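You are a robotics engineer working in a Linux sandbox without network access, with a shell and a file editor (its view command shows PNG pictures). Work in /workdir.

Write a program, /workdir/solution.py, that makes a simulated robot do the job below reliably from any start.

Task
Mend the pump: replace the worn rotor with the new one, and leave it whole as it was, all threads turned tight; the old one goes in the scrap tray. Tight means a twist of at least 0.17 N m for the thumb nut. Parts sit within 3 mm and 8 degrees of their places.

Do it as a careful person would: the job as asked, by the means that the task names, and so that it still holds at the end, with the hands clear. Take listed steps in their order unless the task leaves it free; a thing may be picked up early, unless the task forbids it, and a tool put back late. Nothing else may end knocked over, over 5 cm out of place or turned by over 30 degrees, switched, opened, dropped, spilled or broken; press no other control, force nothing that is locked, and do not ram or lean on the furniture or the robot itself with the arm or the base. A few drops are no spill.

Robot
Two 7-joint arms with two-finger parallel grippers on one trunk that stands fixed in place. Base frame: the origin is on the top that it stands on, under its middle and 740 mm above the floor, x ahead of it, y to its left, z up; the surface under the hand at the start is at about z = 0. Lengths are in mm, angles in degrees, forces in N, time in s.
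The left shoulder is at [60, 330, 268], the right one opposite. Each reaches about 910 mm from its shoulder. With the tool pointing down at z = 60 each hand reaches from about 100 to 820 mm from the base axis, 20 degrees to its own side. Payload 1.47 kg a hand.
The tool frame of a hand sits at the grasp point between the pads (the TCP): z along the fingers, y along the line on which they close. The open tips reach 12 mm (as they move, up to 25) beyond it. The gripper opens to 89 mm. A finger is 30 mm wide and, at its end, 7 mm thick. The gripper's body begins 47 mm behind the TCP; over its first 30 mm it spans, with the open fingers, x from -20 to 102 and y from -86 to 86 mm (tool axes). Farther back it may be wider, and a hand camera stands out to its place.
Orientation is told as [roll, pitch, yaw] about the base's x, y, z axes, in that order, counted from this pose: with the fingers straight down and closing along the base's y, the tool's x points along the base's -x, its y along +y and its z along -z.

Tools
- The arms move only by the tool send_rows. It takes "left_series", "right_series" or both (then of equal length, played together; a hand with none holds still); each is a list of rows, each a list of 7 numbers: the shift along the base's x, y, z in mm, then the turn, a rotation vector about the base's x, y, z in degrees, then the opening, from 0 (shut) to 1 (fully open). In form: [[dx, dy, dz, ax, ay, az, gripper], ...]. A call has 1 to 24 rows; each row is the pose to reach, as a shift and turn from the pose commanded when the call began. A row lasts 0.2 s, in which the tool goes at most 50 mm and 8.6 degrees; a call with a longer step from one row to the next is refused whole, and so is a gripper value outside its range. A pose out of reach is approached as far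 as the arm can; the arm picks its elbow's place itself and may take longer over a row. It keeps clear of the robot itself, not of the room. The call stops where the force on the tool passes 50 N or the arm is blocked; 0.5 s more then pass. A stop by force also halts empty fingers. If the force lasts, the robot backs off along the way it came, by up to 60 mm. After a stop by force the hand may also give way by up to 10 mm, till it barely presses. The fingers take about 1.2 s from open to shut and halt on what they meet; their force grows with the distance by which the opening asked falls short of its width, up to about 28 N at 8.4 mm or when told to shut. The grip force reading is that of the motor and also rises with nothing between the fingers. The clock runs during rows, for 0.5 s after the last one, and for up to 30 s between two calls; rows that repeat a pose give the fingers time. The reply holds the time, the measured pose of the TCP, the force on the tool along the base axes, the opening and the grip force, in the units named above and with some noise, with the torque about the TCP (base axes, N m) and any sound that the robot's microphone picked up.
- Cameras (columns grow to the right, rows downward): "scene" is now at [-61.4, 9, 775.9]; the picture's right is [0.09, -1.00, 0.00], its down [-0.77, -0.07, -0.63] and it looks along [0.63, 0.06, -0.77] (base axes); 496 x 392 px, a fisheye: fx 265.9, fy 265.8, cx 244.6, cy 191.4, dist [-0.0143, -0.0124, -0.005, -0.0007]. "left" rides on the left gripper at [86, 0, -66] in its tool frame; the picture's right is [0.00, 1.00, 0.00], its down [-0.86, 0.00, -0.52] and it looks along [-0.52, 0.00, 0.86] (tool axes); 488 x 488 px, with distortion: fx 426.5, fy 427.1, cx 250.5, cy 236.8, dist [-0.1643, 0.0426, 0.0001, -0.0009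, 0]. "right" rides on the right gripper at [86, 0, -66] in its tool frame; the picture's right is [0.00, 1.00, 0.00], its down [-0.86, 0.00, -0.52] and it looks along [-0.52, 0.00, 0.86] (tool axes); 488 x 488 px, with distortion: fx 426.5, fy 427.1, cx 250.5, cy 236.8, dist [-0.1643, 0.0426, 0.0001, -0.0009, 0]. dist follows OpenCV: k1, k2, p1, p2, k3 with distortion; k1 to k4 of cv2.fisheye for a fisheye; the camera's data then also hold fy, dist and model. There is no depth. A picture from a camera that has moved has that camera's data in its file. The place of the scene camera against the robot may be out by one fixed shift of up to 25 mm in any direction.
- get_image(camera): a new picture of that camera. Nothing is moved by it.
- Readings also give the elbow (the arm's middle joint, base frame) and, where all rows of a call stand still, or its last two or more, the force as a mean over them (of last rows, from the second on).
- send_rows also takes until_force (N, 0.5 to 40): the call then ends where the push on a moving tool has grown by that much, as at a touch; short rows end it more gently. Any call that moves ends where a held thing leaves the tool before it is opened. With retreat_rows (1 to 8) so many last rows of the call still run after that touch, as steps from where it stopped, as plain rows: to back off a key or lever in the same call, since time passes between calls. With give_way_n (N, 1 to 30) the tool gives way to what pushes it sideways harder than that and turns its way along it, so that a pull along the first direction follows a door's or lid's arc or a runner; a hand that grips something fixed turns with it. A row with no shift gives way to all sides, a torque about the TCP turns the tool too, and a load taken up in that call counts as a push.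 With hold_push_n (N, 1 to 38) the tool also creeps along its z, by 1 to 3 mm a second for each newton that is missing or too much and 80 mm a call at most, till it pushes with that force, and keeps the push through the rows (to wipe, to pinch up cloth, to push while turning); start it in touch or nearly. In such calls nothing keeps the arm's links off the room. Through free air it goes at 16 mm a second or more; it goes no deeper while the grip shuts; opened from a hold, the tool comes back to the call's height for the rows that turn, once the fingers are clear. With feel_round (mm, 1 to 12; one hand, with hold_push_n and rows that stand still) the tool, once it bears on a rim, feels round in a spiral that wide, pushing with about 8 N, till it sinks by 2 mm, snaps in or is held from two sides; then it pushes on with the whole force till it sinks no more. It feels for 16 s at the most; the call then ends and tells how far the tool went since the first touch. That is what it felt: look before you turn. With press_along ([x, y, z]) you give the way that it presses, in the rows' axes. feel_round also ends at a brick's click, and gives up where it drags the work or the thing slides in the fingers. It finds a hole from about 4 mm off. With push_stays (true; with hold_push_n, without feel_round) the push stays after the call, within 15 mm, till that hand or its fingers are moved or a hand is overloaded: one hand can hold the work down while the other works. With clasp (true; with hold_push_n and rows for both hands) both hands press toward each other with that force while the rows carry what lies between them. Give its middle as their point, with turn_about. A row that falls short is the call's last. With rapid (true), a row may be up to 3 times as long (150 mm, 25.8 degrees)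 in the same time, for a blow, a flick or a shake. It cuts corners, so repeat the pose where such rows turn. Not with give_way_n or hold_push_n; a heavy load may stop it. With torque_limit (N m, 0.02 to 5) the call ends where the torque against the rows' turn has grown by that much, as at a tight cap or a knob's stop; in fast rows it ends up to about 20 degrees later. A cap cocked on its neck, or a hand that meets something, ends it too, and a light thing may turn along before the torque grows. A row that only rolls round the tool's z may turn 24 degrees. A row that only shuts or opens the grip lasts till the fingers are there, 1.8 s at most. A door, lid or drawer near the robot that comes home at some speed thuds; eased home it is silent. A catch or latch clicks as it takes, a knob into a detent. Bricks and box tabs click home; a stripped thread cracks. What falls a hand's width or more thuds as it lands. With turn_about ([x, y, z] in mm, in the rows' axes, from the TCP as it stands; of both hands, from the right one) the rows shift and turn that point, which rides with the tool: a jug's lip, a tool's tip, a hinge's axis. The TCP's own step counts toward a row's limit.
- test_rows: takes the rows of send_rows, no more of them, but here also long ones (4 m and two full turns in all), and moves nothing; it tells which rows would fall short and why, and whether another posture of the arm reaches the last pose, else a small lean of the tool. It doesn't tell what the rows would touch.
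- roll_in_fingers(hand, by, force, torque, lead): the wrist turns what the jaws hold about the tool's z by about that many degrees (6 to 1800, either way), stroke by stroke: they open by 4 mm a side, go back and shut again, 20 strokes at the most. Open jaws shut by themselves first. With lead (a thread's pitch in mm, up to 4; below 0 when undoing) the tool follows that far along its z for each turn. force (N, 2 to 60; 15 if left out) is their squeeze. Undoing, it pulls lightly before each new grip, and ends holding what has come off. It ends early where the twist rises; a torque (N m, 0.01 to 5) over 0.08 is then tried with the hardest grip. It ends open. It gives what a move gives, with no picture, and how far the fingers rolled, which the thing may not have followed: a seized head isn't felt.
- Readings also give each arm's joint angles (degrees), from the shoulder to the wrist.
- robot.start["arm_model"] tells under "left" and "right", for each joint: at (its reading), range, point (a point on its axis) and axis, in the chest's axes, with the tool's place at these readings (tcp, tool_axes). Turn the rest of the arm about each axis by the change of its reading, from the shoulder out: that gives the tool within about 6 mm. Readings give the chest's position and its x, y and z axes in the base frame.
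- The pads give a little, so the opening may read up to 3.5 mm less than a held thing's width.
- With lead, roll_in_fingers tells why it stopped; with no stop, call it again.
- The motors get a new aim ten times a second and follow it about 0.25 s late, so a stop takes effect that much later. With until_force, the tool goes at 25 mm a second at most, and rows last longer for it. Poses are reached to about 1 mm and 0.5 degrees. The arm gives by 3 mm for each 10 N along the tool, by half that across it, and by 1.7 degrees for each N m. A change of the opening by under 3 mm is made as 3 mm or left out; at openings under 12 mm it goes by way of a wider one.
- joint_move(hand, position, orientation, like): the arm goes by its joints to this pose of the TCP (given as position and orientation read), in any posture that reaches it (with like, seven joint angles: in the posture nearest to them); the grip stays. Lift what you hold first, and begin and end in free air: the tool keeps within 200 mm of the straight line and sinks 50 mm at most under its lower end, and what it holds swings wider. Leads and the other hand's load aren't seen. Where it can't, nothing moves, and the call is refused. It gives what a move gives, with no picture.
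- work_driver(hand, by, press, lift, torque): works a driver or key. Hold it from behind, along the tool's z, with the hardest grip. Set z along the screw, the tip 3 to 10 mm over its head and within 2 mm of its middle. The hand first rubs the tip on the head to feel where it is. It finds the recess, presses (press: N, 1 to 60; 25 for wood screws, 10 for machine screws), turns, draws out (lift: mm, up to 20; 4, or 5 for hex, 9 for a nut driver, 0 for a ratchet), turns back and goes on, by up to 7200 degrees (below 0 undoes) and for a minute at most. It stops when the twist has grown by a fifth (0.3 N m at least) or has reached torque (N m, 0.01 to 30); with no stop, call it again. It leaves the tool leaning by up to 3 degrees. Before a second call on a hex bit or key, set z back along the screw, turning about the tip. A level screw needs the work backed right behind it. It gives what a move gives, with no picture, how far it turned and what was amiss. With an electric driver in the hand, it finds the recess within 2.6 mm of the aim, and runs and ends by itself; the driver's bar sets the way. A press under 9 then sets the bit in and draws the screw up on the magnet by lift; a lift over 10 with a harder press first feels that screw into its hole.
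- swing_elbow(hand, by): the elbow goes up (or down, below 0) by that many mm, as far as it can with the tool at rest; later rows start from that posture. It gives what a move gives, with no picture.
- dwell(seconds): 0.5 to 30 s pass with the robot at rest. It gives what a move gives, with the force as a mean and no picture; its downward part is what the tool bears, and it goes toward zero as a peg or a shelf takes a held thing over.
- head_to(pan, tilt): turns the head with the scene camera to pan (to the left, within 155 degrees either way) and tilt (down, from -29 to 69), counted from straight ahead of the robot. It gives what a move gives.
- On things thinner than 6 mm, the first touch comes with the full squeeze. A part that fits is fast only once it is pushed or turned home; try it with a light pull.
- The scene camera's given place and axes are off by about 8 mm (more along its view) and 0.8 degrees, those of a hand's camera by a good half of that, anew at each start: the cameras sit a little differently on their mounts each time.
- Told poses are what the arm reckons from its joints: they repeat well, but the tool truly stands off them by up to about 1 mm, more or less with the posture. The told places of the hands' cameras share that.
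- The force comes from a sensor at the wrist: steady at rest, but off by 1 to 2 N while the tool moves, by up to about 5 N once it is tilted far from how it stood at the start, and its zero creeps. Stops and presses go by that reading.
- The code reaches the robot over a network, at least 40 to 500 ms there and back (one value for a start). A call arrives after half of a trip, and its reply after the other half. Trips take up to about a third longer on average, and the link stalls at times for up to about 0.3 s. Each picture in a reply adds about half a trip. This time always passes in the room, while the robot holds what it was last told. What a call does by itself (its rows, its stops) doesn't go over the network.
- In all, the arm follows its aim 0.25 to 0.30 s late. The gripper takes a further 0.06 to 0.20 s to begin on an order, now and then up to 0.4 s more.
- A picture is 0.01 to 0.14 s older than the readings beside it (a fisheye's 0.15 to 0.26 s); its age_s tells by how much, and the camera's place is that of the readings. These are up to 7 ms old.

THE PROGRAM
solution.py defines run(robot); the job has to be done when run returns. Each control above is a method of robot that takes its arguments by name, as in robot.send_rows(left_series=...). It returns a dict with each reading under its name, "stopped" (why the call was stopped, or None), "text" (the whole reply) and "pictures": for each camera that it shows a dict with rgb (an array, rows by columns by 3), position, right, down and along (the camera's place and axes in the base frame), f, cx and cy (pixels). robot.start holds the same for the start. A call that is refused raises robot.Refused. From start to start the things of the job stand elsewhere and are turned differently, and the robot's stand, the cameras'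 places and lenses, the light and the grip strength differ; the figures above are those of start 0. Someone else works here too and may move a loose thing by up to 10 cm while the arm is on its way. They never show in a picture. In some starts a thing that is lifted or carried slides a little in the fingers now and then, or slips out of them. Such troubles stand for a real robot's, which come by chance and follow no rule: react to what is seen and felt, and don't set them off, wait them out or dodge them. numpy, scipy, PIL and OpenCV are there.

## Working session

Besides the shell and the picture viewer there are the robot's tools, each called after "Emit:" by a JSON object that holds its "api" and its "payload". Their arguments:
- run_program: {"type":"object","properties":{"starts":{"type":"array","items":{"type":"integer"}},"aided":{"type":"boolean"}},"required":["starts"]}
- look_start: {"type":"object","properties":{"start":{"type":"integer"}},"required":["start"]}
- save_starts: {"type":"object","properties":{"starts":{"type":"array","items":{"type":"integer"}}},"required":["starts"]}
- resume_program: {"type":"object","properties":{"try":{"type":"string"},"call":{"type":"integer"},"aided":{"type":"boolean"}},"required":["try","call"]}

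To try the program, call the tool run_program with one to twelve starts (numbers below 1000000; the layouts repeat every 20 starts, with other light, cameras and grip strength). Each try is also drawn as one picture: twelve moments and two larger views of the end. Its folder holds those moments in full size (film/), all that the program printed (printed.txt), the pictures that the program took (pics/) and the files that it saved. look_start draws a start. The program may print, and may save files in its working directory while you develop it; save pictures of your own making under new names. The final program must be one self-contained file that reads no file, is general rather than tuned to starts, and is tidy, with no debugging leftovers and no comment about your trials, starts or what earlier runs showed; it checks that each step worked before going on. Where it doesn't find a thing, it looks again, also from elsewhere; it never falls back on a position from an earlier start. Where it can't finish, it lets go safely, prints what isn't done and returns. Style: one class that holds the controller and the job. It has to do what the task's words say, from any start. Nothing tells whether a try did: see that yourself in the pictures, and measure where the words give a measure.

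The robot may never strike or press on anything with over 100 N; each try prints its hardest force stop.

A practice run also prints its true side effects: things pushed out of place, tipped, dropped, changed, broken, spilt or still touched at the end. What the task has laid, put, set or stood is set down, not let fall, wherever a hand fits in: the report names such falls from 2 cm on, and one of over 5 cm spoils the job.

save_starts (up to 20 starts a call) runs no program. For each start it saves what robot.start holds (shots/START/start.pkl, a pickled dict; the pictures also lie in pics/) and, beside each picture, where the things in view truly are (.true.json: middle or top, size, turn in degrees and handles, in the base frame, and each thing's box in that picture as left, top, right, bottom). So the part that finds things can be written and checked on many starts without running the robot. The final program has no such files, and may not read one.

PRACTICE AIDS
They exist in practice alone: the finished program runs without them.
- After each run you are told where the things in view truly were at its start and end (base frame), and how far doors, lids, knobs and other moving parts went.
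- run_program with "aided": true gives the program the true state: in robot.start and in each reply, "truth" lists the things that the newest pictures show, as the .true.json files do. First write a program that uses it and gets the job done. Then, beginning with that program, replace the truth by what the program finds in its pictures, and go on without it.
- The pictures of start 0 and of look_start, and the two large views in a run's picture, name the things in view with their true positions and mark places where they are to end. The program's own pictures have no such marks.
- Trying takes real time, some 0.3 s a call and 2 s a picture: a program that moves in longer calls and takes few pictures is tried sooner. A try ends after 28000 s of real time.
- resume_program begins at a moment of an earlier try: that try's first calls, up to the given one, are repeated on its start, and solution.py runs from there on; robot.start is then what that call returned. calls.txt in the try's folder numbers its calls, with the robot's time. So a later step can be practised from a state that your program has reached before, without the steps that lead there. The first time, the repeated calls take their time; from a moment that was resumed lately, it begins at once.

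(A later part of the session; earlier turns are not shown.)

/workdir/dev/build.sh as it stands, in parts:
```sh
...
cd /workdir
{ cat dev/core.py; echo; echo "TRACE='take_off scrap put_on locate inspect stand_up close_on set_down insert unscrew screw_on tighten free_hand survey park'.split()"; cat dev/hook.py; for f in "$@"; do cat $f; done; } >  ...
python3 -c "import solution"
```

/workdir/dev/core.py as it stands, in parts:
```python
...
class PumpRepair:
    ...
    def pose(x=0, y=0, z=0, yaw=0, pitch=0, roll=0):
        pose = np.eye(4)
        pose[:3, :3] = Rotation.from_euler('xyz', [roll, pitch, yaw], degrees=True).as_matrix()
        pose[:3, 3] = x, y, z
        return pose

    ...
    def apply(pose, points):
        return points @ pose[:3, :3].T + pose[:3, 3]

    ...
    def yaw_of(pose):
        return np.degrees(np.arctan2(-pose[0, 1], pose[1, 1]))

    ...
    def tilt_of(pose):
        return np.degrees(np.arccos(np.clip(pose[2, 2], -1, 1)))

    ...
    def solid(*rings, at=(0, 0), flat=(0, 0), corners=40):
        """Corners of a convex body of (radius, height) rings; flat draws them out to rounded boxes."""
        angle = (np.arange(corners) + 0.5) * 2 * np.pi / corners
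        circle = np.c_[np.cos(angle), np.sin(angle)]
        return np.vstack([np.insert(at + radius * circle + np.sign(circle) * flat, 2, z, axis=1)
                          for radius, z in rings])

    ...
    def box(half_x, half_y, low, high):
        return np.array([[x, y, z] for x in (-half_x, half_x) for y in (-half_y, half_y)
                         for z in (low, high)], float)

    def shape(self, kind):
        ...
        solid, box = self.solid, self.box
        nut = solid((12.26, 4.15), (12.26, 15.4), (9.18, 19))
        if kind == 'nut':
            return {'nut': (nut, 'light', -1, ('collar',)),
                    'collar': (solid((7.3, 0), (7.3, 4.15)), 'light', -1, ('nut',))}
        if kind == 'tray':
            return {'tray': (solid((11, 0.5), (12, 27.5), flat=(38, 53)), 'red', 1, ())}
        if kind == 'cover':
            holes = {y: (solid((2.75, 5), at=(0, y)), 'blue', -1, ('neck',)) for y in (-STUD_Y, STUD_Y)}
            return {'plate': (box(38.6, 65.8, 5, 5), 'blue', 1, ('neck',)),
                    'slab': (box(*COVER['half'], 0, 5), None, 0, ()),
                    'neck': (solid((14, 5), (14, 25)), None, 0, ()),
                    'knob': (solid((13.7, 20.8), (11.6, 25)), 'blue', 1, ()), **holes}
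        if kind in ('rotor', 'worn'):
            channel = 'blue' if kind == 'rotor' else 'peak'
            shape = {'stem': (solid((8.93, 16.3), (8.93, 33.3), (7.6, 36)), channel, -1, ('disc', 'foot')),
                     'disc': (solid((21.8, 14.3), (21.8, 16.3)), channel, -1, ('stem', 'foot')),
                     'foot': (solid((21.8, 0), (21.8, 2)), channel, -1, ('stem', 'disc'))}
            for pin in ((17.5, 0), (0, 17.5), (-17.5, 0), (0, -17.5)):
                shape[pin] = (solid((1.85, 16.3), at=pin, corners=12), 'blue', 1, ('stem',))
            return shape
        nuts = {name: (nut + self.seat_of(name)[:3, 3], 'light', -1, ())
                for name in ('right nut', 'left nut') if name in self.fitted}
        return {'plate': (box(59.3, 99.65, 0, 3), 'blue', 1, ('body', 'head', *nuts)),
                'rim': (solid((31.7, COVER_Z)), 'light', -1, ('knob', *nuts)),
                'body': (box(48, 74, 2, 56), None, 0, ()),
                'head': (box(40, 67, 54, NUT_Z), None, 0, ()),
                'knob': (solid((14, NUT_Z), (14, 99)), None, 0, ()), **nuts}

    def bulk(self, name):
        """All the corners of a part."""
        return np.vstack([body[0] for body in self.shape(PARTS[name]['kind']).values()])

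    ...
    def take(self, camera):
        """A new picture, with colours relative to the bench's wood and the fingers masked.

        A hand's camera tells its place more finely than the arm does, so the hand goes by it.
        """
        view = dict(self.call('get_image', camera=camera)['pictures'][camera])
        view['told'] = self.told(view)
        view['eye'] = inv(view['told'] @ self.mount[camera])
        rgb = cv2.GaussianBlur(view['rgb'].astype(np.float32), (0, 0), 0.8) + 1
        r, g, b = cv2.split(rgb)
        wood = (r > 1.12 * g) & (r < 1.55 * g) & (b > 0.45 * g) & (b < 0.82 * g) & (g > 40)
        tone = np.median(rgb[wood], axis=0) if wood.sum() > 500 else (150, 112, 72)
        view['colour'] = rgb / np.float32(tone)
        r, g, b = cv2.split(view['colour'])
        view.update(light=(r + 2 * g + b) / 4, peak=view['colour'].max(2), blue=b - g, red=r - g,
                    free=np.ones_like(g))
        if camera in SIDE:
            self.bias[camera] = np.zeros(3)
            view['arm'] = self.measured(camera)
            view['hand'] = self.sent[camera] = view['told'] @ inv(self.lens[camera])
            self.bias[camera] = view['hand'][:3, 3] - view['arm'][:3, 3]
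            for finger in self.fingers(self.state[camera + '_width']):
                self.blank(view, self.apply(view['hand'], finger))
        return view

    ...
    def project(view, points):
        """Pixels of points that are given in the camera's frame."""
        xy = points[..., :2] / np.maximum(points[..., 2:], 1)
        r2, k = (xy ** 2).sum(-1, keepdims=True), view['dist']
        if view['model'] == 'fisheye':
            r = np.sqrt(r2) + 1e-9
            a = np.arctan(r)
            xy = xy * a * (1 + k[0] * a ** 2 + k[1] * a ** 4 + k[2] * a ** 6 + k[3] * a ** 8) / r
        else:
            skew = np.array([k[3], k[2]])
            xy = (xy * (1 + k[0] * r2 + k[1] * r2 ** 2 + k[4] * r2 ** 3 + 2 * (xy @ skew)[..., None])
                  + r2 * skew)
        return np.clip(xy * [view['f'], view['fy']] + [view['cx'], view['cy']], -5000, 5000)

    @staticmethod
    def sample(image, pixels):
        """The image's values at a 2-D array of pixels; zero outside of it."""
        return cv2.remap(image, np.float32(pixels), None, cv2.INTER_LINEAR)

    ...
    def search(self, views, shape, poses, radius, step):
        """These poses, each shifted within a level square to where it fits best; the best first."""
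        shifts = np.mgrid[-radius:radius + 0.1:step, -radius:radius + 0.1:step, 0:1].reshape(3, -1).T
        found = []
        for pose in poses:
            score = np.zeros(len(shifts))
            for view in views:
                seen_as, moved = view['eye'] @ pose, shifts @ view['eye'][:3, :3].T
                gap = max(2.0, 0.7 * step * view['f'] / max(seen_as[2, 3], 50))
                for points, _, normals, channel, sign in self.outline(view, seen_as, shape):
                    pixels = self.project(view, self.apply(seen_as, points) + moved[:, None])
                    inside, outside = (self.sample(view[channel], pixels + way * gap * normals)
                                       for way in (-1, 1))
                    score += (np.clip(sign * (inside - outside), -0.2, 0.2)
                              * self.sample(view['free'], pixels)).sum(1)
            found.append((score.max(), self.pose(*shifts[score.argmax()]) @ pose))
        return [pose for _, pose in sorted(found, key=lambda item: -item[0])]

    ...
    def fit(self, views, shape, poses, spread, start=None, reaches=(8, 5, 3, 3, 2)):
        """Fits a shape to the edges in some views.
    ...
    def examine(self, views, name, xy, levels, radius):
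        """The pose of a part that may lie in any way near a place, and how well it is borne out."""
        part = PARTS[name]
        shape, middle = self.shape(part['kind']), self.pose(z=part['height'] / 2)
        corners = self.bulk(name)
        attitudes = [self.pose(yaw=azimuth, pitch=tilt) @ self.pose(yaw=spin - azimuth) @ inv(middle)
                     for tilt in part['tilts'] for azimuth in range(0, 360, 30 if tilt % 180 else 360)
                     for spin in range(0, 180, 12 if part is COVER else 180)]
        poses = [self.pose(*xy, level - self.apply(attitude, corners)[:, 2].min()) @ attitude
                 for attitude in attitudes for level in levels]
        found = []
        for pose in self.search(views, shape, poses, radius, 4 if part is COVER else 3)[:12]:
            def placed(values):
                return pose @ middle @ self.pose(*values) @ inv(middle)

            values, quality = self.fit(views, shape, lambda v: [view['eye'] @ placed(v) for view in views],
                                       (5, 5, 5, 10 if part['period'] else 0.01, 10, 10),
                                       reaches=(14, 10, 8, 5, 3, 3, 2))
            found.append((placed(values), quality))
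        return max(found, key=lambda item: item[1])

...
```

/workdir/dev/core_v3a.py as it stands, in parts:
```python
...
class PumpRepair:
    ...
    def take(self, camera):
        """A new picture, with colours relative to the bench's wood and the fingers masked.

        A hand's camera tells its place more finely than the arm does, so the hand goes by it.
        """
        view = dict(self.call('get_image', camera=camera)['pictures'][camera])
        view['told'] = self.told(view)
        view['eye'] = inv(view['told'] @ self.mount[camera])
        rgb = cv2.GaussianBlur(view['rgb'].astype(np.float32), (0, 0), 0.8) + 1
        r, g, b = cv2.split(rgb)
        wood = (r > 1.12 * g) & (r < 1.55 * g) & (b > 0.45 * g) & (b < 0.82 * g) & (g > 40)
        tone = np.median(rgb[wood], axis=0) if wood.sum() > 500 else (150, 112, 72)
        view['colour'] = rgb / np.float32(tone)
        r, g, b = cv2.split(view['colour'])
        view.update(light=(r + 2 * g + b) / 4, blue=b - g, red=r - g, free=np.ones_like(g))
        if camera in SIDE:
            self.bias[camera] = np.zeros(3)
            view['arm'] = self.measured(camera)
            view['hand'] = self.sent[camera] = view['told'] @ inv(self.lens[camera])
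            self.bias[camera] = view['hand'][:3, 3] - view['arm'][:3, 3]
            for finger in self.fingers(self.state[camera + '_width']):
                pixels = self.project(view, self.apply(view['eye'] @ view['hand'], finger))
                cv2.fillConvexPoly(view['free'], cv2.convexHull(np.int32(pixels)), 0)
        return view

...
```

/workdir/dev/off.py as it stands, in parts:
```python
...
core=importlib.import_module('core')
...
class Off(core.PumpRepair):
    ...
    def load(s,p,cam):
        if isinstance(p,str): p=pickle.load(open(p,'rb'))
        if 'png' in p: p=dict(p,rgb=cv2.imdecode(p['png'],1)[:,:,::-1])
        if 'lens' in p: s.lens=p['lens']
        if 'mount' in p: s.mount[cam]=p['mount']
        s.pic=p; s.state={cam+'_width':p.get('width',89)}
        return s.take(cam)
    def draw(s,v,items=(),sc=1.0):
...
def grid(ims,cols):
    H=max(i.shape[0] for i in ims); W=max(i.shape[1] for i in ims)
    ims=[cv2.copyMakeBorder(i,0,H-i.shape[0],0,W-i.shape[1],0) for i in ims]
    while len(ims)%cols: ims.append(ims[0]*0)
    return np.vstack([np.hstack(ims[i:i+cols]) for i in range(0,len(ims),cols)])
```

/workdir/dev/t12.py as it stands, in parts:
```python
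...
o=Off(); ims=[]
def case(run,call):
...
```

```bash
cd /workdir; python3 - <<'EOF'
s=open('dev/core.py').read()
def rep(a,b):
    global s
    assert s.count(a)==1,(a,s.count(a))
    s=s.replace(a,b)
rep("""                    pixels = self.project(view, self.apply(seen_as, points) + moved[:, None])
                    inside, outside = (self.sample(view[channel], pixels + way * gap * normals)
                                       for way in (-1, 1))
                    score += (np.clip(sign * (inside - outside), -0.2, 0.2)
                              * self.sample(view['free'], pixels)).sum(1)
""","""                    skip = 1 + len(points) // 40
                    pixels = self.project(view, self.apply(seen_as, points[::skip]) + moved[:, None])
                    inside, outside = (self.sample(view[channel], pixels + way * gap * normals[::skip])
                                       for way in (-1, 1))
                    contrast = np.clip(sign * (inside - outside), -0.2, 0.2)
                    score += skip * (contrast * self.sample(view['free'], pixels)).sum(1)
""")
rep("""        xy = points[..., :2] / np.maximum(points[..., 2:], 1)
        r2, k = (xy ** 2).sum(-1, keepdims=True), view['dist']
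        if view['model'] == 'fisheye':
            r = np.sqrt(r2) + 1e-9
            a = np.arctan(r)
            xy = xy * a * (1 + k[0] * a ** 2 + k[1] * a ** 4 + k[2] * a ** 6 + k[3] * a ** 8) / r
        else:
            skew = np.array([k[3], k[2]])
            xy = (xy * (1 + k[0] * r2 + k[1] * r2 ** 2 + k[4] * r2 ** 3 + 2 * (xy @ skew)[..., None])
                  + r2 * skew)
        return np.clip(xy * [view['f'], view['fy']] + [view['cx'], view['cy']], -5000, 5000)
""","""        depth = np.maximum(points[..., 2], 1)
        x, y, k = points[..., 0] / depth, points[..., 1] / depth, view['dist']
        r2 = x * x + y * y
        if view['model'] == 'fisheye':
            r = np.sqrt(r2) + 1e-9
            angle = np.arctan(r)
            scale = angle * np.polyval([k[3], k[2], k[1], k[0], 1], angle * angle) / r
            x, y = x * scale, y * scale
        else:
            scale = 1 + r2 * (k[0] + r2 * (k[1] + r2 * k[4])) + 2 * (k[3] * x + k[2] * y)
            x, y = x * scale + k[3] * r2, y * scale + k[2] * r2
        return np.stack([x * view['f'] + view['cx'], y * view['fy'] + view['cy']], -1).clip(-5000, 5000)
""")
rep("""        view.update(light=(r + 2 * g + b) / 4, peak=view['colour'].max(2), blue=b - g, red=r - g,
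                    free=np.ones_like(g))
""","""        view.update(light=(r + 2 * g + b) / 4, blue=b - g, red=r - g,
                    brown=-0.5 * g - 2 * abs(r - 1.17 * g), free=np.ones_like(g))
""")
rep("""            channel = 'blue' if kind == 'rotor' else 'peak'
            shape = {'stem': (solid((8.93, 16.3), (8.93, 33.3), (7.6, 36)), channel, -1, ('disc', 'foot')),
                     'disc': (solid((21.8, 14.3), (21.8, 16.3)), channel, -1, ('stem', 'foot')),
                     'foot': (solid((21.8, 0), (21.8, 2)), channel, -1, ('stem', 'disc'))}
            for pin in ((17.5, 0), (0, 17.5), (-17.5, 0), (0, -17.5)):
                shape[pin] = (solid((1.85, 16.3), at=pin, corners=12), 'blue', 1, ('stem',))
            return shape
""","""            tint = ('blue', -1) if kind == 'rotor' else ('brown', 1)
            pins = {pin: (solid((1.85, 16.3), at=pin, corners=12), 'blue', 1, ('stem',))
                    for pin in ((17.5, 0), (0, 17.5), (-17.5, 0), (0, -17.5))}
            return {'stem': (solid((8.93, 16.3), (8.93, 33.3), (7.6, 36)), *tint, ('disc', 'foot')),
                    'disc': (solid((21.8, 14.3), (21.8, 16.3)), *tint, ('stem', 'foot')),
                    'foot': (solid((21.8, 0), (21.8, 2)), *tint, ('stem', 'disc')), **pins}
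""")
rep("""        corners = self.bulk(name)
""","""        if part['period'] == 90:
            shape = {body: shape[body] for body in ('stem', 'disc', 'foot')}
        corners = self.bulk(name)
""")
open('dev/core.py','w').write(s)
EOF
cd dev; cat > t14.py <<'EOF'
from t12 import *
def two(run,i):
    P=pickle.load(open(f'/workdir/runs/{run}/pics.pkl','rb')); V=[o.load(p,p['cam']) for p in P[i:i+2]]
    return V,P[i]['pump']['right'][:2,3]
V,name,t,p=case('017_start45',173)
for V,pump in ((V,p['pump']['right'][:2,3]),two('015_start53',30),two('015_start43',13)):
    t0=time.time(); P,q=o.examine(V,'cover',pump,range(62,87,8),72); print(P[:3,3]-[*pump,0],o.tilt_of(P),o.yaw_of(P),q,time.time()-t0,flush=True)
EOF
python3 t14.py & python3 t11.py 6 14;  python3 t12.py 017_start45:154 017_start45:161 017_start45:168 017_start47:205; wait
```

```text
6 015_start45 worn rotor true [-11.0, 242.0, 22.0] 0 err [-1.74 -1.38  1.12] tilt 4 q 0.88 t 0.5
14 015_start53 worn rotor true [8.0, 12.0, 89.0] 39 err [ 0.38 -0.57  0.09] tilt 39 q 0.83 t 6.0
017_start45:154 worn rotor true [309.  65.  17.] 126 err [-1.34  2.99  9.  ] tilt 23 q 0.42 t 0.6
017_start45:161 worn rotor true [309.  65.  17.] 126 err [-6.87  4.74 11.63] tilt 9 q 0.42 t 0.6
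017_start45:168 worn rotor true [309.  65.  17.] 126 err [-0.11  8.6   3.66] tilt 31 q 0.48 t 0.6
017_start47:205 cover true [357. -67.  29.] 15 err [-0.48 -0.56 -0.07] tilt 15 q 0.64 t 2.0
[-1.11 -0.11 71.37] 2.431907101784808 0.2470927497890733 0.4715447154471545 29.468876123428345
[ 1.06 -0.18 70.49] 2.1922792020065223 -0.17304505412165813 0.39603960396039606 30.886008977890015
[-0.91 -6.76 72.21] 6.085242148484201 -0.24637442168151275 0.36009174311926606 24.225642442703247
```

View /workdir/dev/a.png

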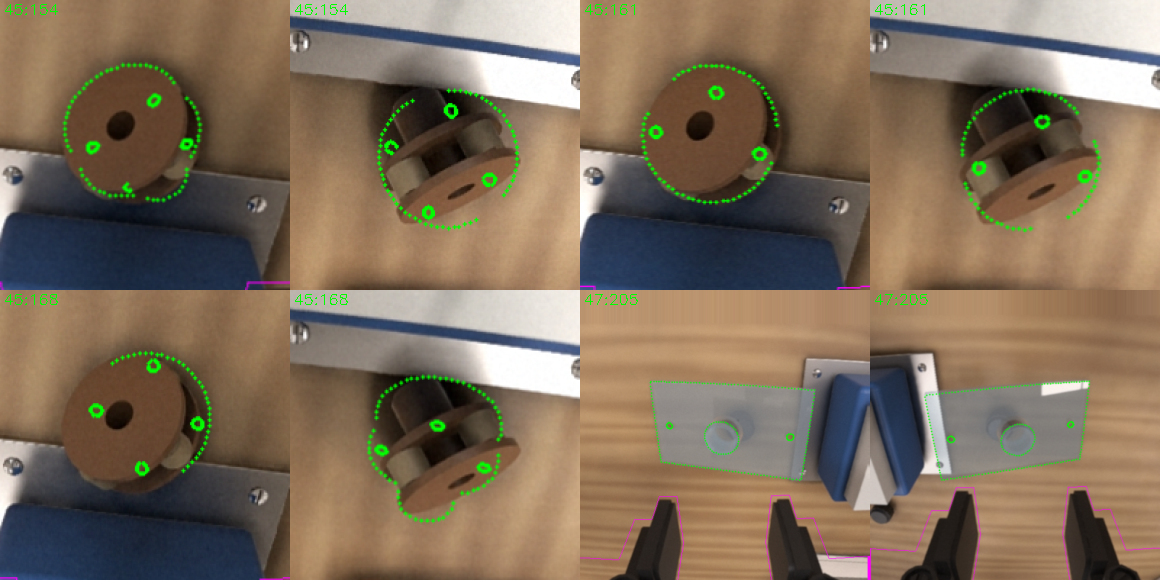

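```bash
cd /workdir/dev; cat > t15.py <<'EOF'
from t12 import *
def two(run,i):
    P=pickle.load(open(f'/workdir/runs/{run}/pics.pkl','rb')); V=[o.load(p,p['cam']) for p in P[i:i+2]]
    return V,P[i]['pump']['right']
def ring(v,pose):
    out=[]
    for sx,sy in ((1,.5),(1,-.5),(-1,.5),(-1,-.5),(0,1),(0,-1)):
        pts=np.array([[sx*(39+d) if sx else 0,sy*(66+d*(sx==0)),5] for d in (-3,4)],float)
        c=o.sample(v['colour'],o.project(v,o.apply(v['eye']@pose,pts))[None])[0]; out.append('%s|%s'%tuple(' '.join('%.2f'%x for x in k) for k in c))
    k=o.sample(v['colour'],o.project(v,o.apply(v['eye']@pose,np.array([[0,0,25.],[0,10,25]])))[None])[0]
    print('  ','  '.join(out),' knob',k[1])
V,name,t,p=case('017_start46',145); pose=o.pose(312.3,-105.1,75.4,170.7,-0.4,-15.1)
for v in V: ring(v,pose)
ims=[v['rgb'][:,:,::-1] for v in V]
for run,i in (('015_start43',13),('015_start48',14),('015_start52',17)):
    V,pump=two(run,i); print(run)
    for v in V: ring(v,pump@o.pose(z=74))
ims+=[v['rgb'][:,:,::-1] for v in V]
V,name,t,p=case('017_start47',205)
print('47');
for v in V: ring(v,o.pose(356.7,-64.4,16.8,-0.1,-0.8,14.8))
V,name,t,p=case('017_start45',173); print('bare')
for v in V: ring(v,p['pump']['right']@o.pose(z=69))
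cv2.imwrite('a.png',grid(ims,2))
EOF
python3 t15.py
```

```text
   1.00 1.23 1.65|1.09 1.11 1.14  1.04 1.39 1.98|1.36 1.68 2.28  0.86 1.03 1.36|0.92 0.92 0.92  0.87 1.08 1.44|0.82 0.78 0.76  0.94 1.13 1.46|1.17 1.19 1.19  0.76 1.01 1.42|0.62 0.74 0.96  knob [0.87 1.18 1.72]
   0.89 1.07 1.35|1.08 1.10 1.11  1.09 1.44 1.97|0.38 0.44 0.56  0.93 1.12 1.42|0.96 0.94 0.96  1.01 1.29 1.75|0.20 0.31 0.57  0.88 1.05 1.28|0.00 0.00 0.00  0.71 0.90 1.21|0.85 0.89 1.08  knob [0.8  1.08 1.5 ]
015_start43
   0.96 1.22 1.65|1.01 0.98 0.95  0.88 1.12 1.53|0.97 0.97 0.97  1.11 1.44 2.01|0.96 1.17 1.61  1.11 1.44 2.01|0.91 1.12 1.54  0.00 0.00 0.00|0.00 0.00 0.00  0.35 0.38 0.48|0.66 0.75 0.96  knob [0.84 1.16 1.72]
   1.09 1.38 1.86|0.81 0.93 1.15  1.00 1.27 1.71|0.74 0.84 1.04  0.83 1.01 1.29|1.07 1.11 1.15  0.84 1.02 1.30|1.02 1.04 1.08  0.00 0.00 0.00|0.00 0.00 0.00  0.48 0.55 0.70|0.38 0.58 1.08  knob [0.78 1.05 1.5 ]
015_start48
   0.83 1.11 1.57|0.50 0.54 0.65  1.03 1.37 1.93|0.94 0.94 0.93  1.21 1.59 2.22|0.37 0.60 1.14  1.17 1.55 2.17|0.37 0.61 1.24  1.14 1.50 2.11|0.40 0.73 1.53  0.00 0.00 0.00|0.00 0.00 0.00  knob [0.78 1.02 1.47]
   0.87 1.10 1.46|0.70 0.81 0.99  1.15 1.46 1.94|0.82 0.96 1.18  0.91 1.09 1.34|1.04 1.04 1.04  0.94 1.11 1.35|1.14 1.14 1.12  1.13 1.44 1.91|0.45 0.72 1.37  0.95 1.18 1.52|1.13 1.14 1.12  knob [0.78 1.03 1.43]
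015_start52
   0.87 1.09 1.44|0.96 0.96 0.96  0.84 1.07 1.43|0.88 0.88 0.87  1.10 1.43 1.97|1.04 1.28 1.74  1.14 1.49 2.04|1.03 1.26 1.73  1.09 1.42 1.96|0.78 0.91 1.16  1.06 1.39 1.91|1.04 1.04 1.02  knob [0.84 1.17 1.69]
   0.97 1.23 1.63|0.78 0.90 1.11  0.95 1.20 1.59|0.74 0.86 1.06  0.90 1.13 1.46|1.06 1.11 1.18  0.89 1.11 1.42|0.84 0.82 0.82  1.15 1.47 1.95|1.58 1.88 2.41  0.97 1.25 1.66|0.98 0.96 0.95  knob [0.79 1.07 1.48]
47
   0.89 1.08 1.42|0.99 0.98 0.95  0.84 1.03 1.35|0.86 0.82 0.80  0.84 1.06 1.43|0.98 0.98 1.01  0.90 1.11 1.49|1.00 1.00 1.01  0.73 0.97 1.40|0.44 0.54 0.78  0.86 1.06 1.42|1.02 1.03 1.03  knob [0.83 1.09 1.54]
   0.82 1.01 1.32|0.85 0.84 0.85  1.55 1.90 2.47|0.92 0.93 0.95  0.88 1.05 1.31|1.00 1.01 1.05  0.84 0.99 1.24|1.01 1.01 1.00  1.17 1.52 2.08|1.10 1.31 1.73  0.85 1.02 1.29|1.09 1.10 1.10  knob [0.81 1.05 1.43]
bare
   1.36 1.69 2.25|0.98 0.97 0.97  1.27 1.56 2.08|0.92 0.91 0.90  1.46 1.81 2.43|0.90 1.12 1.57  1.41 1.74 2.35|0.91 1.13 1.58  1.39 1.74 2.33|0.75 0.79 0.85  1.38 1.71 2.28|0.73 0.84 1.06  knob [0.86 1.06 1.42]
   1.25 1.50 1.95|0.57 0.68 0.84  1.22 1.46 1.88|0.60 0.70 0.90  1.34 1.64 2.12|1.04 1.08 1.11  1.32 1.61 2.07|1.04 1.05 1.06  1.30 1.59 2.05|1.49 1.85 2.47  1.33 1.61 2.07|0.83 0.82 0.86  knob [0.94 1.13 1.46]
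```

View /workdir/dev/a.png

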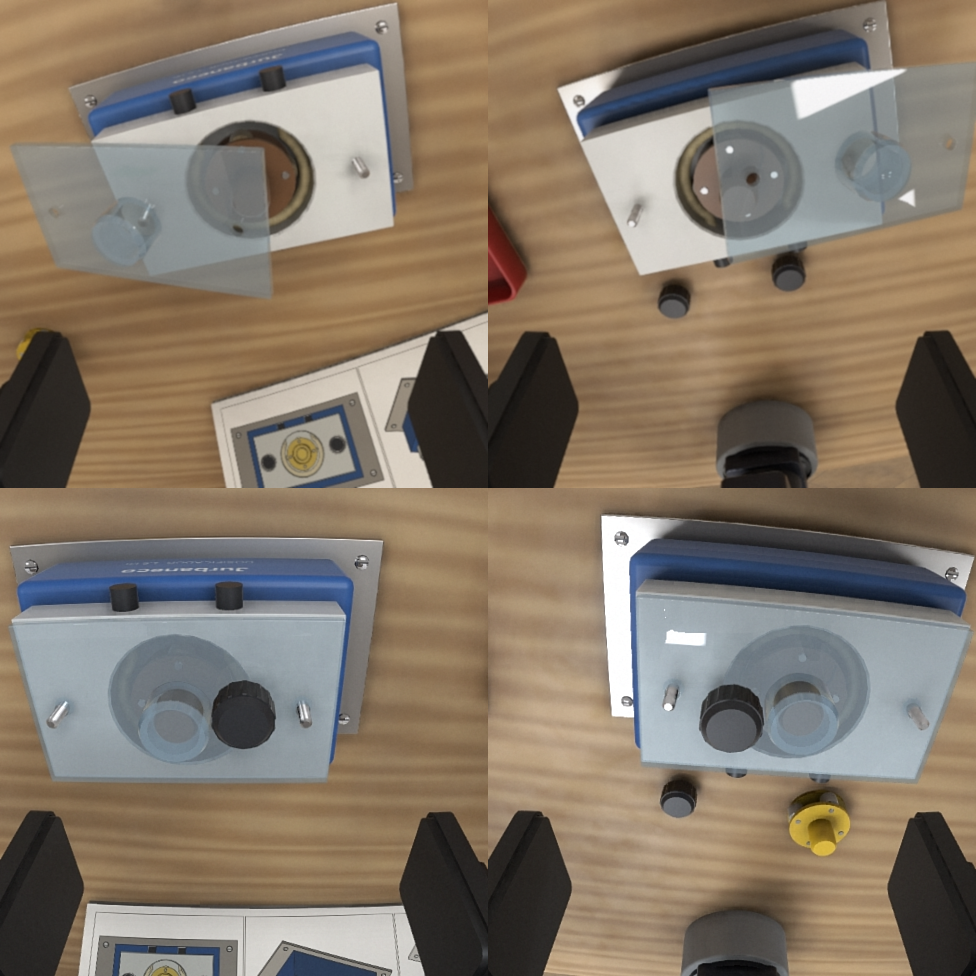

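```bash
cd /workdir; python3 - <<'EOF'
s=open('dev/core.py').read()
def rep(a,b):
    global s
    assert s.count(a)==1,(a,s.count(a))
    s=s.replace(a,b)
rep("""        view.update(light=(r + 2 * g + b) / 4, blue=b - g, red=r - g,
                    brown=-0.5 * g - 2 * abs(r - 1.17 * g), free=np.ones_like(g))
""","""        view.update(light=(r + 2 * g + b) / 4, blue=b - g, red=r - g, free=np.ones_like(g),
                    brown=-0.5 * g - 2 * abs(r - 1.17 * g),                     # the worn rotor's
                    haze=-np.hypot(1.9 * np.log(b / g / 1.41), 1.5 * np.log(g / 1.1)))  # the cover's
""")
rep("""(solid((2.75, 5), at=(0, y)), 'blue', -1, ('neck',))""","""(solid((2.75, 5), at=(0, y)), 'haze', -1, ('neck',))""")
rep("""(box(38.6, 65.8, 5, 5), 'blue', 1, ('neck',))""","""(box(38.6, 65.8, 5, 5), 'haze', 1, ('neck',))""")
rep("""(solid((13.7, 20.8), (11.6, 25)), 'blue', 1, ())""","""(solid((13.7, 20.8), (11.6, 25)), 'haze', 1, ())""")
open('dev/core.py','w').write(s)
EOF
cd dev; cat > t14.py <<'EOF'
from t12 import *
def two(run,i):
    P=pickle.load(open(f'/workdir/runs/{run}/pics.pkl','rb')); V=[o.load(p,p['cam']) for p in P[i:i+2]]
    return V,P[i]['pump']['right'][:2,3]
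def cs(run,call):
    V,name,t,p=case(run,call); return V,p['pump']['right'][:2,3]
L=[cs('017_start45',173),two('015_start53',30),two('015_start43',13),cs('017_start46',145),cs('017_start47',88),two('015_start48',14)]
for k in map(int,sys.argv[1:]):
    V,pump=L[k]; t0=time.time(); P,q=o.examine(V,'cover',pump,range(62,87,6),72); print(k,P[:3,3]-[*pump,0],'%.0f %.0f q %.2f t %.0f'%(o.tilt_of(P),o.yaw_of(P),q,time.time()-t0),flush=True)
EOF
python3 t14.py 0 2 4 & python3 t14.py 1 3 5; wait
cat > t16.py <<'EOF'
from t12 import *
V,name,t,p=case('017_start45',154); c=np.array(t['centre'],float); shape={k:v for k,v in o.shape('worn').items() if isinstance(k,str)}; mid=o.pose(z=18); out=[]
for az in range(0,360,30):
    pose=o.pose(*c,az,127)@inv(mid)
    v,q=o.fit(V,shape,lambda v:[w['eye']@pose@mid@o.pose(*v)@inv(mid) for w in V],(5,5,5,0.01,10,10),reaches=(14,10,8,5,3,3,2)); P=pose@mid@o.pose(*v)@inv(mid); out.append((q,az,P))
q,az,P=max(out,key=lambda x:x[0]); print(q,az,o.tilt_of(P),o.apply(P,np.array([0,0,18]))-c)
ims=[]
for v in V:
    cc=tuple(map(float,o.project(v,o.apply(v['eye'],c))))
    ims.append(cv2.resize(cv2.getRectSubPix(o.draw(v,[(shape,P)]),(160,160),cc),(290,290))); ims.append(cv2.cvtColor(cv2.resize(cv2.getRectSubPix(np.uint8(np.clip(255+v['brown']*220,0,255)),(160,160),cc),(290,290)),8))
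cv2.imwrite('a.png',grid(ims,4))
EOF
python3 t16.py
```

```text
0 [ 4.3  -0.02 73.91] 12 0 q 0.40 t 20
1 [ 5.37 -3.98 72.29] 12 -0 q 0.33 t 21
2 [ 5.93 -1.19 75.03] 13 -0 q 0.43 t 19
3 [  1.1  -55.23  77.78] 16 171 q 0.55 t 21
4 [ 5.48  0.87 76.18] 14 -0 q 0.38 t 20
5 [-0.78  1.23 74.41] 2 -0 q 0.55 t 19
0.5761589403973509 330 128.2464046865635 [-0.67 -0.18 -1.34]
```

View /workdir/dev/a.png

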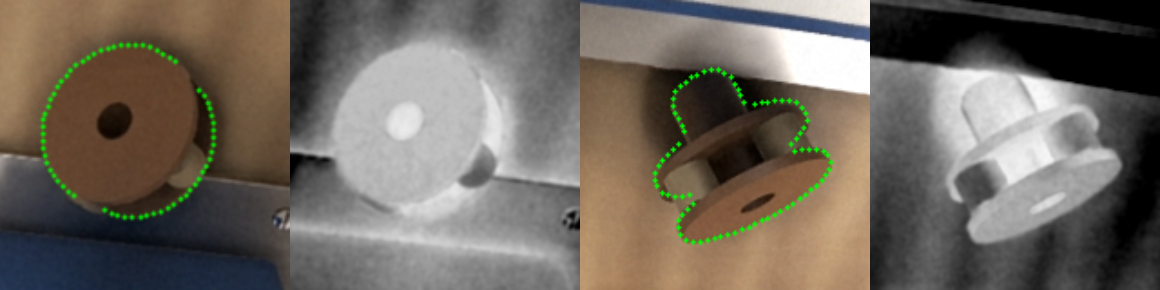

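```bash
cd /workdir/dev; cat > t17.py <<'EOF'
from t12 import *
def two(run,i):
    P=pickle.load(open(f'/workdir/runs/{run}/pics.pkl','rb')); V=[o.load(p,p['cam']) for p in P[i:i+2]]
    return V,P[i]['pump']['right']
def cs(run,call):
    V,name,t,p=case(run,call); return V,p['pump']['right']
L=[]
for V,pump in (two('015_start43',13),two('015_start48',14),two('015_start52',17),cs('017_start47',88),cs('017_start46',99)): L.append((V,pump@o.pose(z=74)))
L.append((cs('017_start46',145)[0],o.pose(312.3,-105.1,75.4,170.7,-0.4,-15.1)))
L.append((cs('017_start47',205)[0],o.pose(356.7,-64.4,16.8,-0.1,-0.8,14.8)))
for i,c in ((23,[411,-111]),(27,[378,-273])):
    V,_=two('015_start45',i); L.append((V,o.examine(V,'cover',np.array(c),(2,),18)[0]))
for V,pump in (cs('017_start45',173),two('015_start53',30)): L.append((V,pump@o.pose(z=71)))
print('seated x5, offseat, bench x3, bare x2')
for V,_ in L:
    for v in V:
        r,g,b=cv2.split(v['colour']); v['both']=0.7*v['haze']+0.7*v['blue']; v['h2']=-np.hypot(3*np.log(b/g/1.45),1.5*np.log(g/1.1)); v['cr']=(b-r)/g; v['h3']=v['cr']+0.7*v['haze']
for ch in ('blue','haze','both','h2','cr','h3'):
  for body,nm in ((o.box(38.6,65.8,5,5),'top'),(o.box(38.6,65.8,0,5),'slab')):
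    sh={'plate':(body,ch,1,('neck',)),'neck':(o.solid((14,5),(14,25)),None,0,()),'knob':(o.solid((13.7,20.8),(11.6,25)),ch,1,())}
    R=[o.fit(V,sh,lambda v:[w['eye']@P@o.pose(*v) for w in V],(5,5,5,10,10,10),reaches=(8,5,3,3,2)) for V,P in L]
    print(ch,nm,np.array([q for v,q in R]),'maxdev',np.array([abs(v[:3]).max() for v,q in R[:5]]))
  for body,nm in ((o.solid((13.7,20.8),(11.6,25)),'ktop'),(o.solid((13.7,5),(13.7,22),(11.6,25)),'kfull')):
    sh={'knob':(body,ch,1,())}
    R=[o.fit(V,sh,lambda v:[w['eye']@P@o.pose(*v) for w in V],(2,2,2),reaches=(5,3,3,2)) for V,P in L]
    print('   ',nm,np.array([q for v,q in R]))
EOF
python3 t17.py
```

```text
seated x5, offseat, bench x3, bare x2
blue top [0.47 0.51 0.49 0.53 0.54 0.5  0.64 0.65 0.85 0.57 0.44] maxdev [0.37 0.23 0.42 1.74 1.64]
blue slab [0.51 0.47 0.48 0.6  0.59 0.64 0.76 0.66 0.91 0.71 0.46] maxdev [2.09 0.58 0.4  1.02 1.19]
    ktop [0.43 0.64 0.46 0.53 0.55 0.18 0.58 0.77 0.68 0.11 0.02]
    kfull [0.14 0.31 0.15 0.22 0.22 0.11 0.2  0.36 0.29 0.08 0.04]
haze top [0.52 0.58 0.63 0.56 0.57 0.53 0.66 0.66 0.83 0.49 0.42] maxdev [1.07 1.25 1.27 0.32 0.42]
haze slab [0.59 0.71 0.75 0.54 0.71 0.81 0.84 0.83 0.89 0.51 0.45] maxdev [0.12 1.16 0.29 0.29 0.15]
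    ktop [0.51 0.45 0.57 0.36 0.65 0.43 0.51 0.57 0.55 0.22 0.15]
    kfull [0.39 0.2  0.31 0.31 0.47 0.39 0.3  0.32 0.27 0.27 0.15]
both top [0.51 0.54 0.63 0.47 0.44 0.59 0.71 0.78 0.87 0.49 0.44] maxdev [1.06 1.16 1.22 0.15 0.35]
both slab [0.61 0.6  0.76 0.49 0.56 0.86 0.89 0.92 0.93 0.49 0.44] maxdev [0.14 1.12 0.29 0.16 1.09]
    ktop [0.59 0.49 0.59 0.38 0.76 0.58 0.73 0.72 0.61 0.26 0.12]
    kfull [0.38 0.26 0.33 0.24 0.47 0.29 0.37 0.39 0.35 0.21 0.14]
h2 top [0.52 0.58 0.63 0.57 0.53 0.59 0.69 0.78 0.84 0.49 0.44] maxdev [1.12 1.24 1.24 0.44 0.37]
h2 slab [0.66 0.67 0.75 0.59 0.78 0.84 0.91 0.89 0.95 0.48 0.45] maxdev [0.13 1.14 0.27 0.46 0.28]
    ktop [0.61 0.49 0.58 0.31 0.77 0.66 0.75 0.77 0.78 0.26 0.14]
    kfull [0.39 0.21 0.37 0.27 0.46 0.5  0.4  0.37 0.36 0.2  0.11]
cr top [0.36 0.38 0.46 0.44 0.49 0.53 0.58 0.76 0.88 0.37 0.27] maxdev [0.36 0.45 0.38 0.37 1.44]
cr slab [0.44 0.39 0.56 0.43 0.53 0.69 0.81 0.85 0.93 0.37 0.29] maxdev [1.43 0.43 0.4  0.44 0.56]
    ktop [0.29 0.36 0.43 0.16 0.29 0.42 0.79 0.71 0.85 0.09 0.06]
    kfull [0.03 0.05 0.15 0.   0.04 0.35 0.38 0.29 0.39 0.12 0.08]
h3 top [0.52 0.52 0.53 0.61 0.58 0.59 0.68 0.79 0.86 0.47 0.42] maxdev [1.09 0.64 1.28 0.31 0.95]
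h3 slab [0.66 0.66 0.66 0.64 0.8  0.87 0.91 0.92 0.95 0.48 0.43] maxdev [0.16 0.37 0.33 0.32 0.17]
    ktop [0.62 0.55 0.68 0.43 0.76 0.66 0.74 0.73 0.79 0.28 0.1 ]
    kfull [0.36 0.22 0.36 0.22 0.5  0.56 0.4  0.37 0.39 0.21 0.12]
```

```bash
cd /workdir/dev; grep -h "worn\b.*q \|examine worn" ../runs/017_start47/log.txt | grep -v PIC | cut -c1-100; cat > t18.py <<'EOF'
from t12 import *
def two(run,i):
    P=pickle.load(open(f'/workdir/runs/{run}/pics.pkl','rb')); V=[o.load(p,p['cam']) for p in P[i:i+2]]
    return V,np.array([t for t in P[i]['truth'] if t['name']=='worn rotor'][0]['centre'],float)
mid=o.pose(z=18); L=[]
for call in (154,161,168):
    V,name,t,p=case('017_start45',call); L.append((V,o.pose(*t['centre'],330,127)@inv(mid)))
V,c=two('015_start45',37); L.append((V,o.pose(*c)@inv(mid)))
V,c=two('015_start53',30); L.append((V,o.examine(V,'worn rotor',c[:2],(62,68),9)[0]))
P=pickle.load(open(f'/workdir/runs/017_start47/pics.pkl','rb')); I=[k for k,p in enumerate(P) if 146<=p['call']<=153]
for i in I:
    v=o.load(P[i],P[i]['cam']); c=np.array([t for t in P[i]['truth'] if t['name']=='worn rotor'][0]['centre'],float); L.append(([v],o.pose(*c)@inv(mid)))
print('lying x3, tray, cavity, upright',I)
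for V,_ in L:
    for v in V:
        r,g,b=cv2.split(v['colour']); w=np.log(r/g); v['dark']=-v['light']
        for k in (1.15,1.22,1.3):
            v['c%g'%k]=-2*abs(w-np.log(k)); v['m%g'%k]=-2*abs(w-np.log(k))-0.4*g; v['n%g'%k]=-3*abs(w-np.log(k))-0.8*np.maximum(g,0.55)
for ch in ('dark','brown','c1.15','c1.22','c1.3','m1.15','m1.22','m1.3','n1.15','n1.22','n1.3'):
    sh={k:(v[0],ch,1,v[3]) for k,v in o.shape('worn').items() if isinstance(k,str)}
    R=[o.fit(V,sh,lambda v:[w['eye']@P@mid@o.pose(*v)@inv(mid) for w in V],(5,5,5,.01,10,10) if len(V)>1 else (5,5,.01,.01,.01,.01),reaches=(10,8,5,3,3,2)) for V,P in L]
    print('%6s'%ch,np.array([q for v,q in R]),'dev',np.array([norm(v[:3]) for v,q in R]).round(1))
EOF
python3 t18.py
```

```text
 151  445.4    match worn [338.7 240.2 0.0 20.4 0.0 0.0] q 0.85
 153  447.2    match worn [338.5 240.2 0.0 20.2 0.0 0.0] q 0.81
 157  455.9    match worn [338.7 240.4 0.0 20.5 0.0 0.0] q 0.78
lying x3, tray, cavity, upright [18, 19]
  dark [0.43 0.44 0.4  0.29 0.64 0.68 0.66] dev [7.3 6.8 7.  5.7 0.1 0.8 0.9]
 brown [0.45 0.44 0.57 0.85 0.84 0.73 0.74] dev [6.7 5.6 1.5 2.4 0.  0.8 0.9]
 c1.15 [0.53 0.48 0.64 0.9  0.81 0.79 0.9 ] dev [1.9 3.3 1.2 4.  0.3 0.7 0.8]
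 c1.22 [0.66 0.49 0.64 0.86 0.81 0.77 0.88] dev [0.9 3.1 1.3 3.9 0.3 0.9 0.9]
  c1.3 [0.67 0.53 0.65 0.82 0.81 0.77 0.88] dev [0.9 3.8 1.3 2.8 0.3 0.9 0.9]
 m1.15 [0.5  0.62 0.63 0.9  0.88 0.77 0.83] dev [4.7 0.7 1.1 4.2 0.3 0.7 0.8]
 m1.22 [0.67 0.64 0.66 0.86 0.88 0.77 0.83] dev [1.  0.8 1.3 3.7 0.3 0.8 0.9]
  m1.3 [0.64 0.51 0.67 0.82 0.88 0.82 0.83] dev [1.  4.  1.3 2.7 0.3 0.9 0.9]
 n1.15 [0.51 0.6  0.63 0.91 0.9  0.88 0.83] dev [5.1 1.1 1.1 4.  0.2 0.7 0.8]
 n1.22 [0.68 0.52 0.66 0.86 0.9  0.88 0.84] dev [0.9 4.  1.3 3.9 0.2 0.8 0.9]
  n1.3 [0.67 0.53 0.67 0.76 0.9  0.84 0.84] dev [1.  4.3 1.3 3.7 0.2 0.9 1. ]
```

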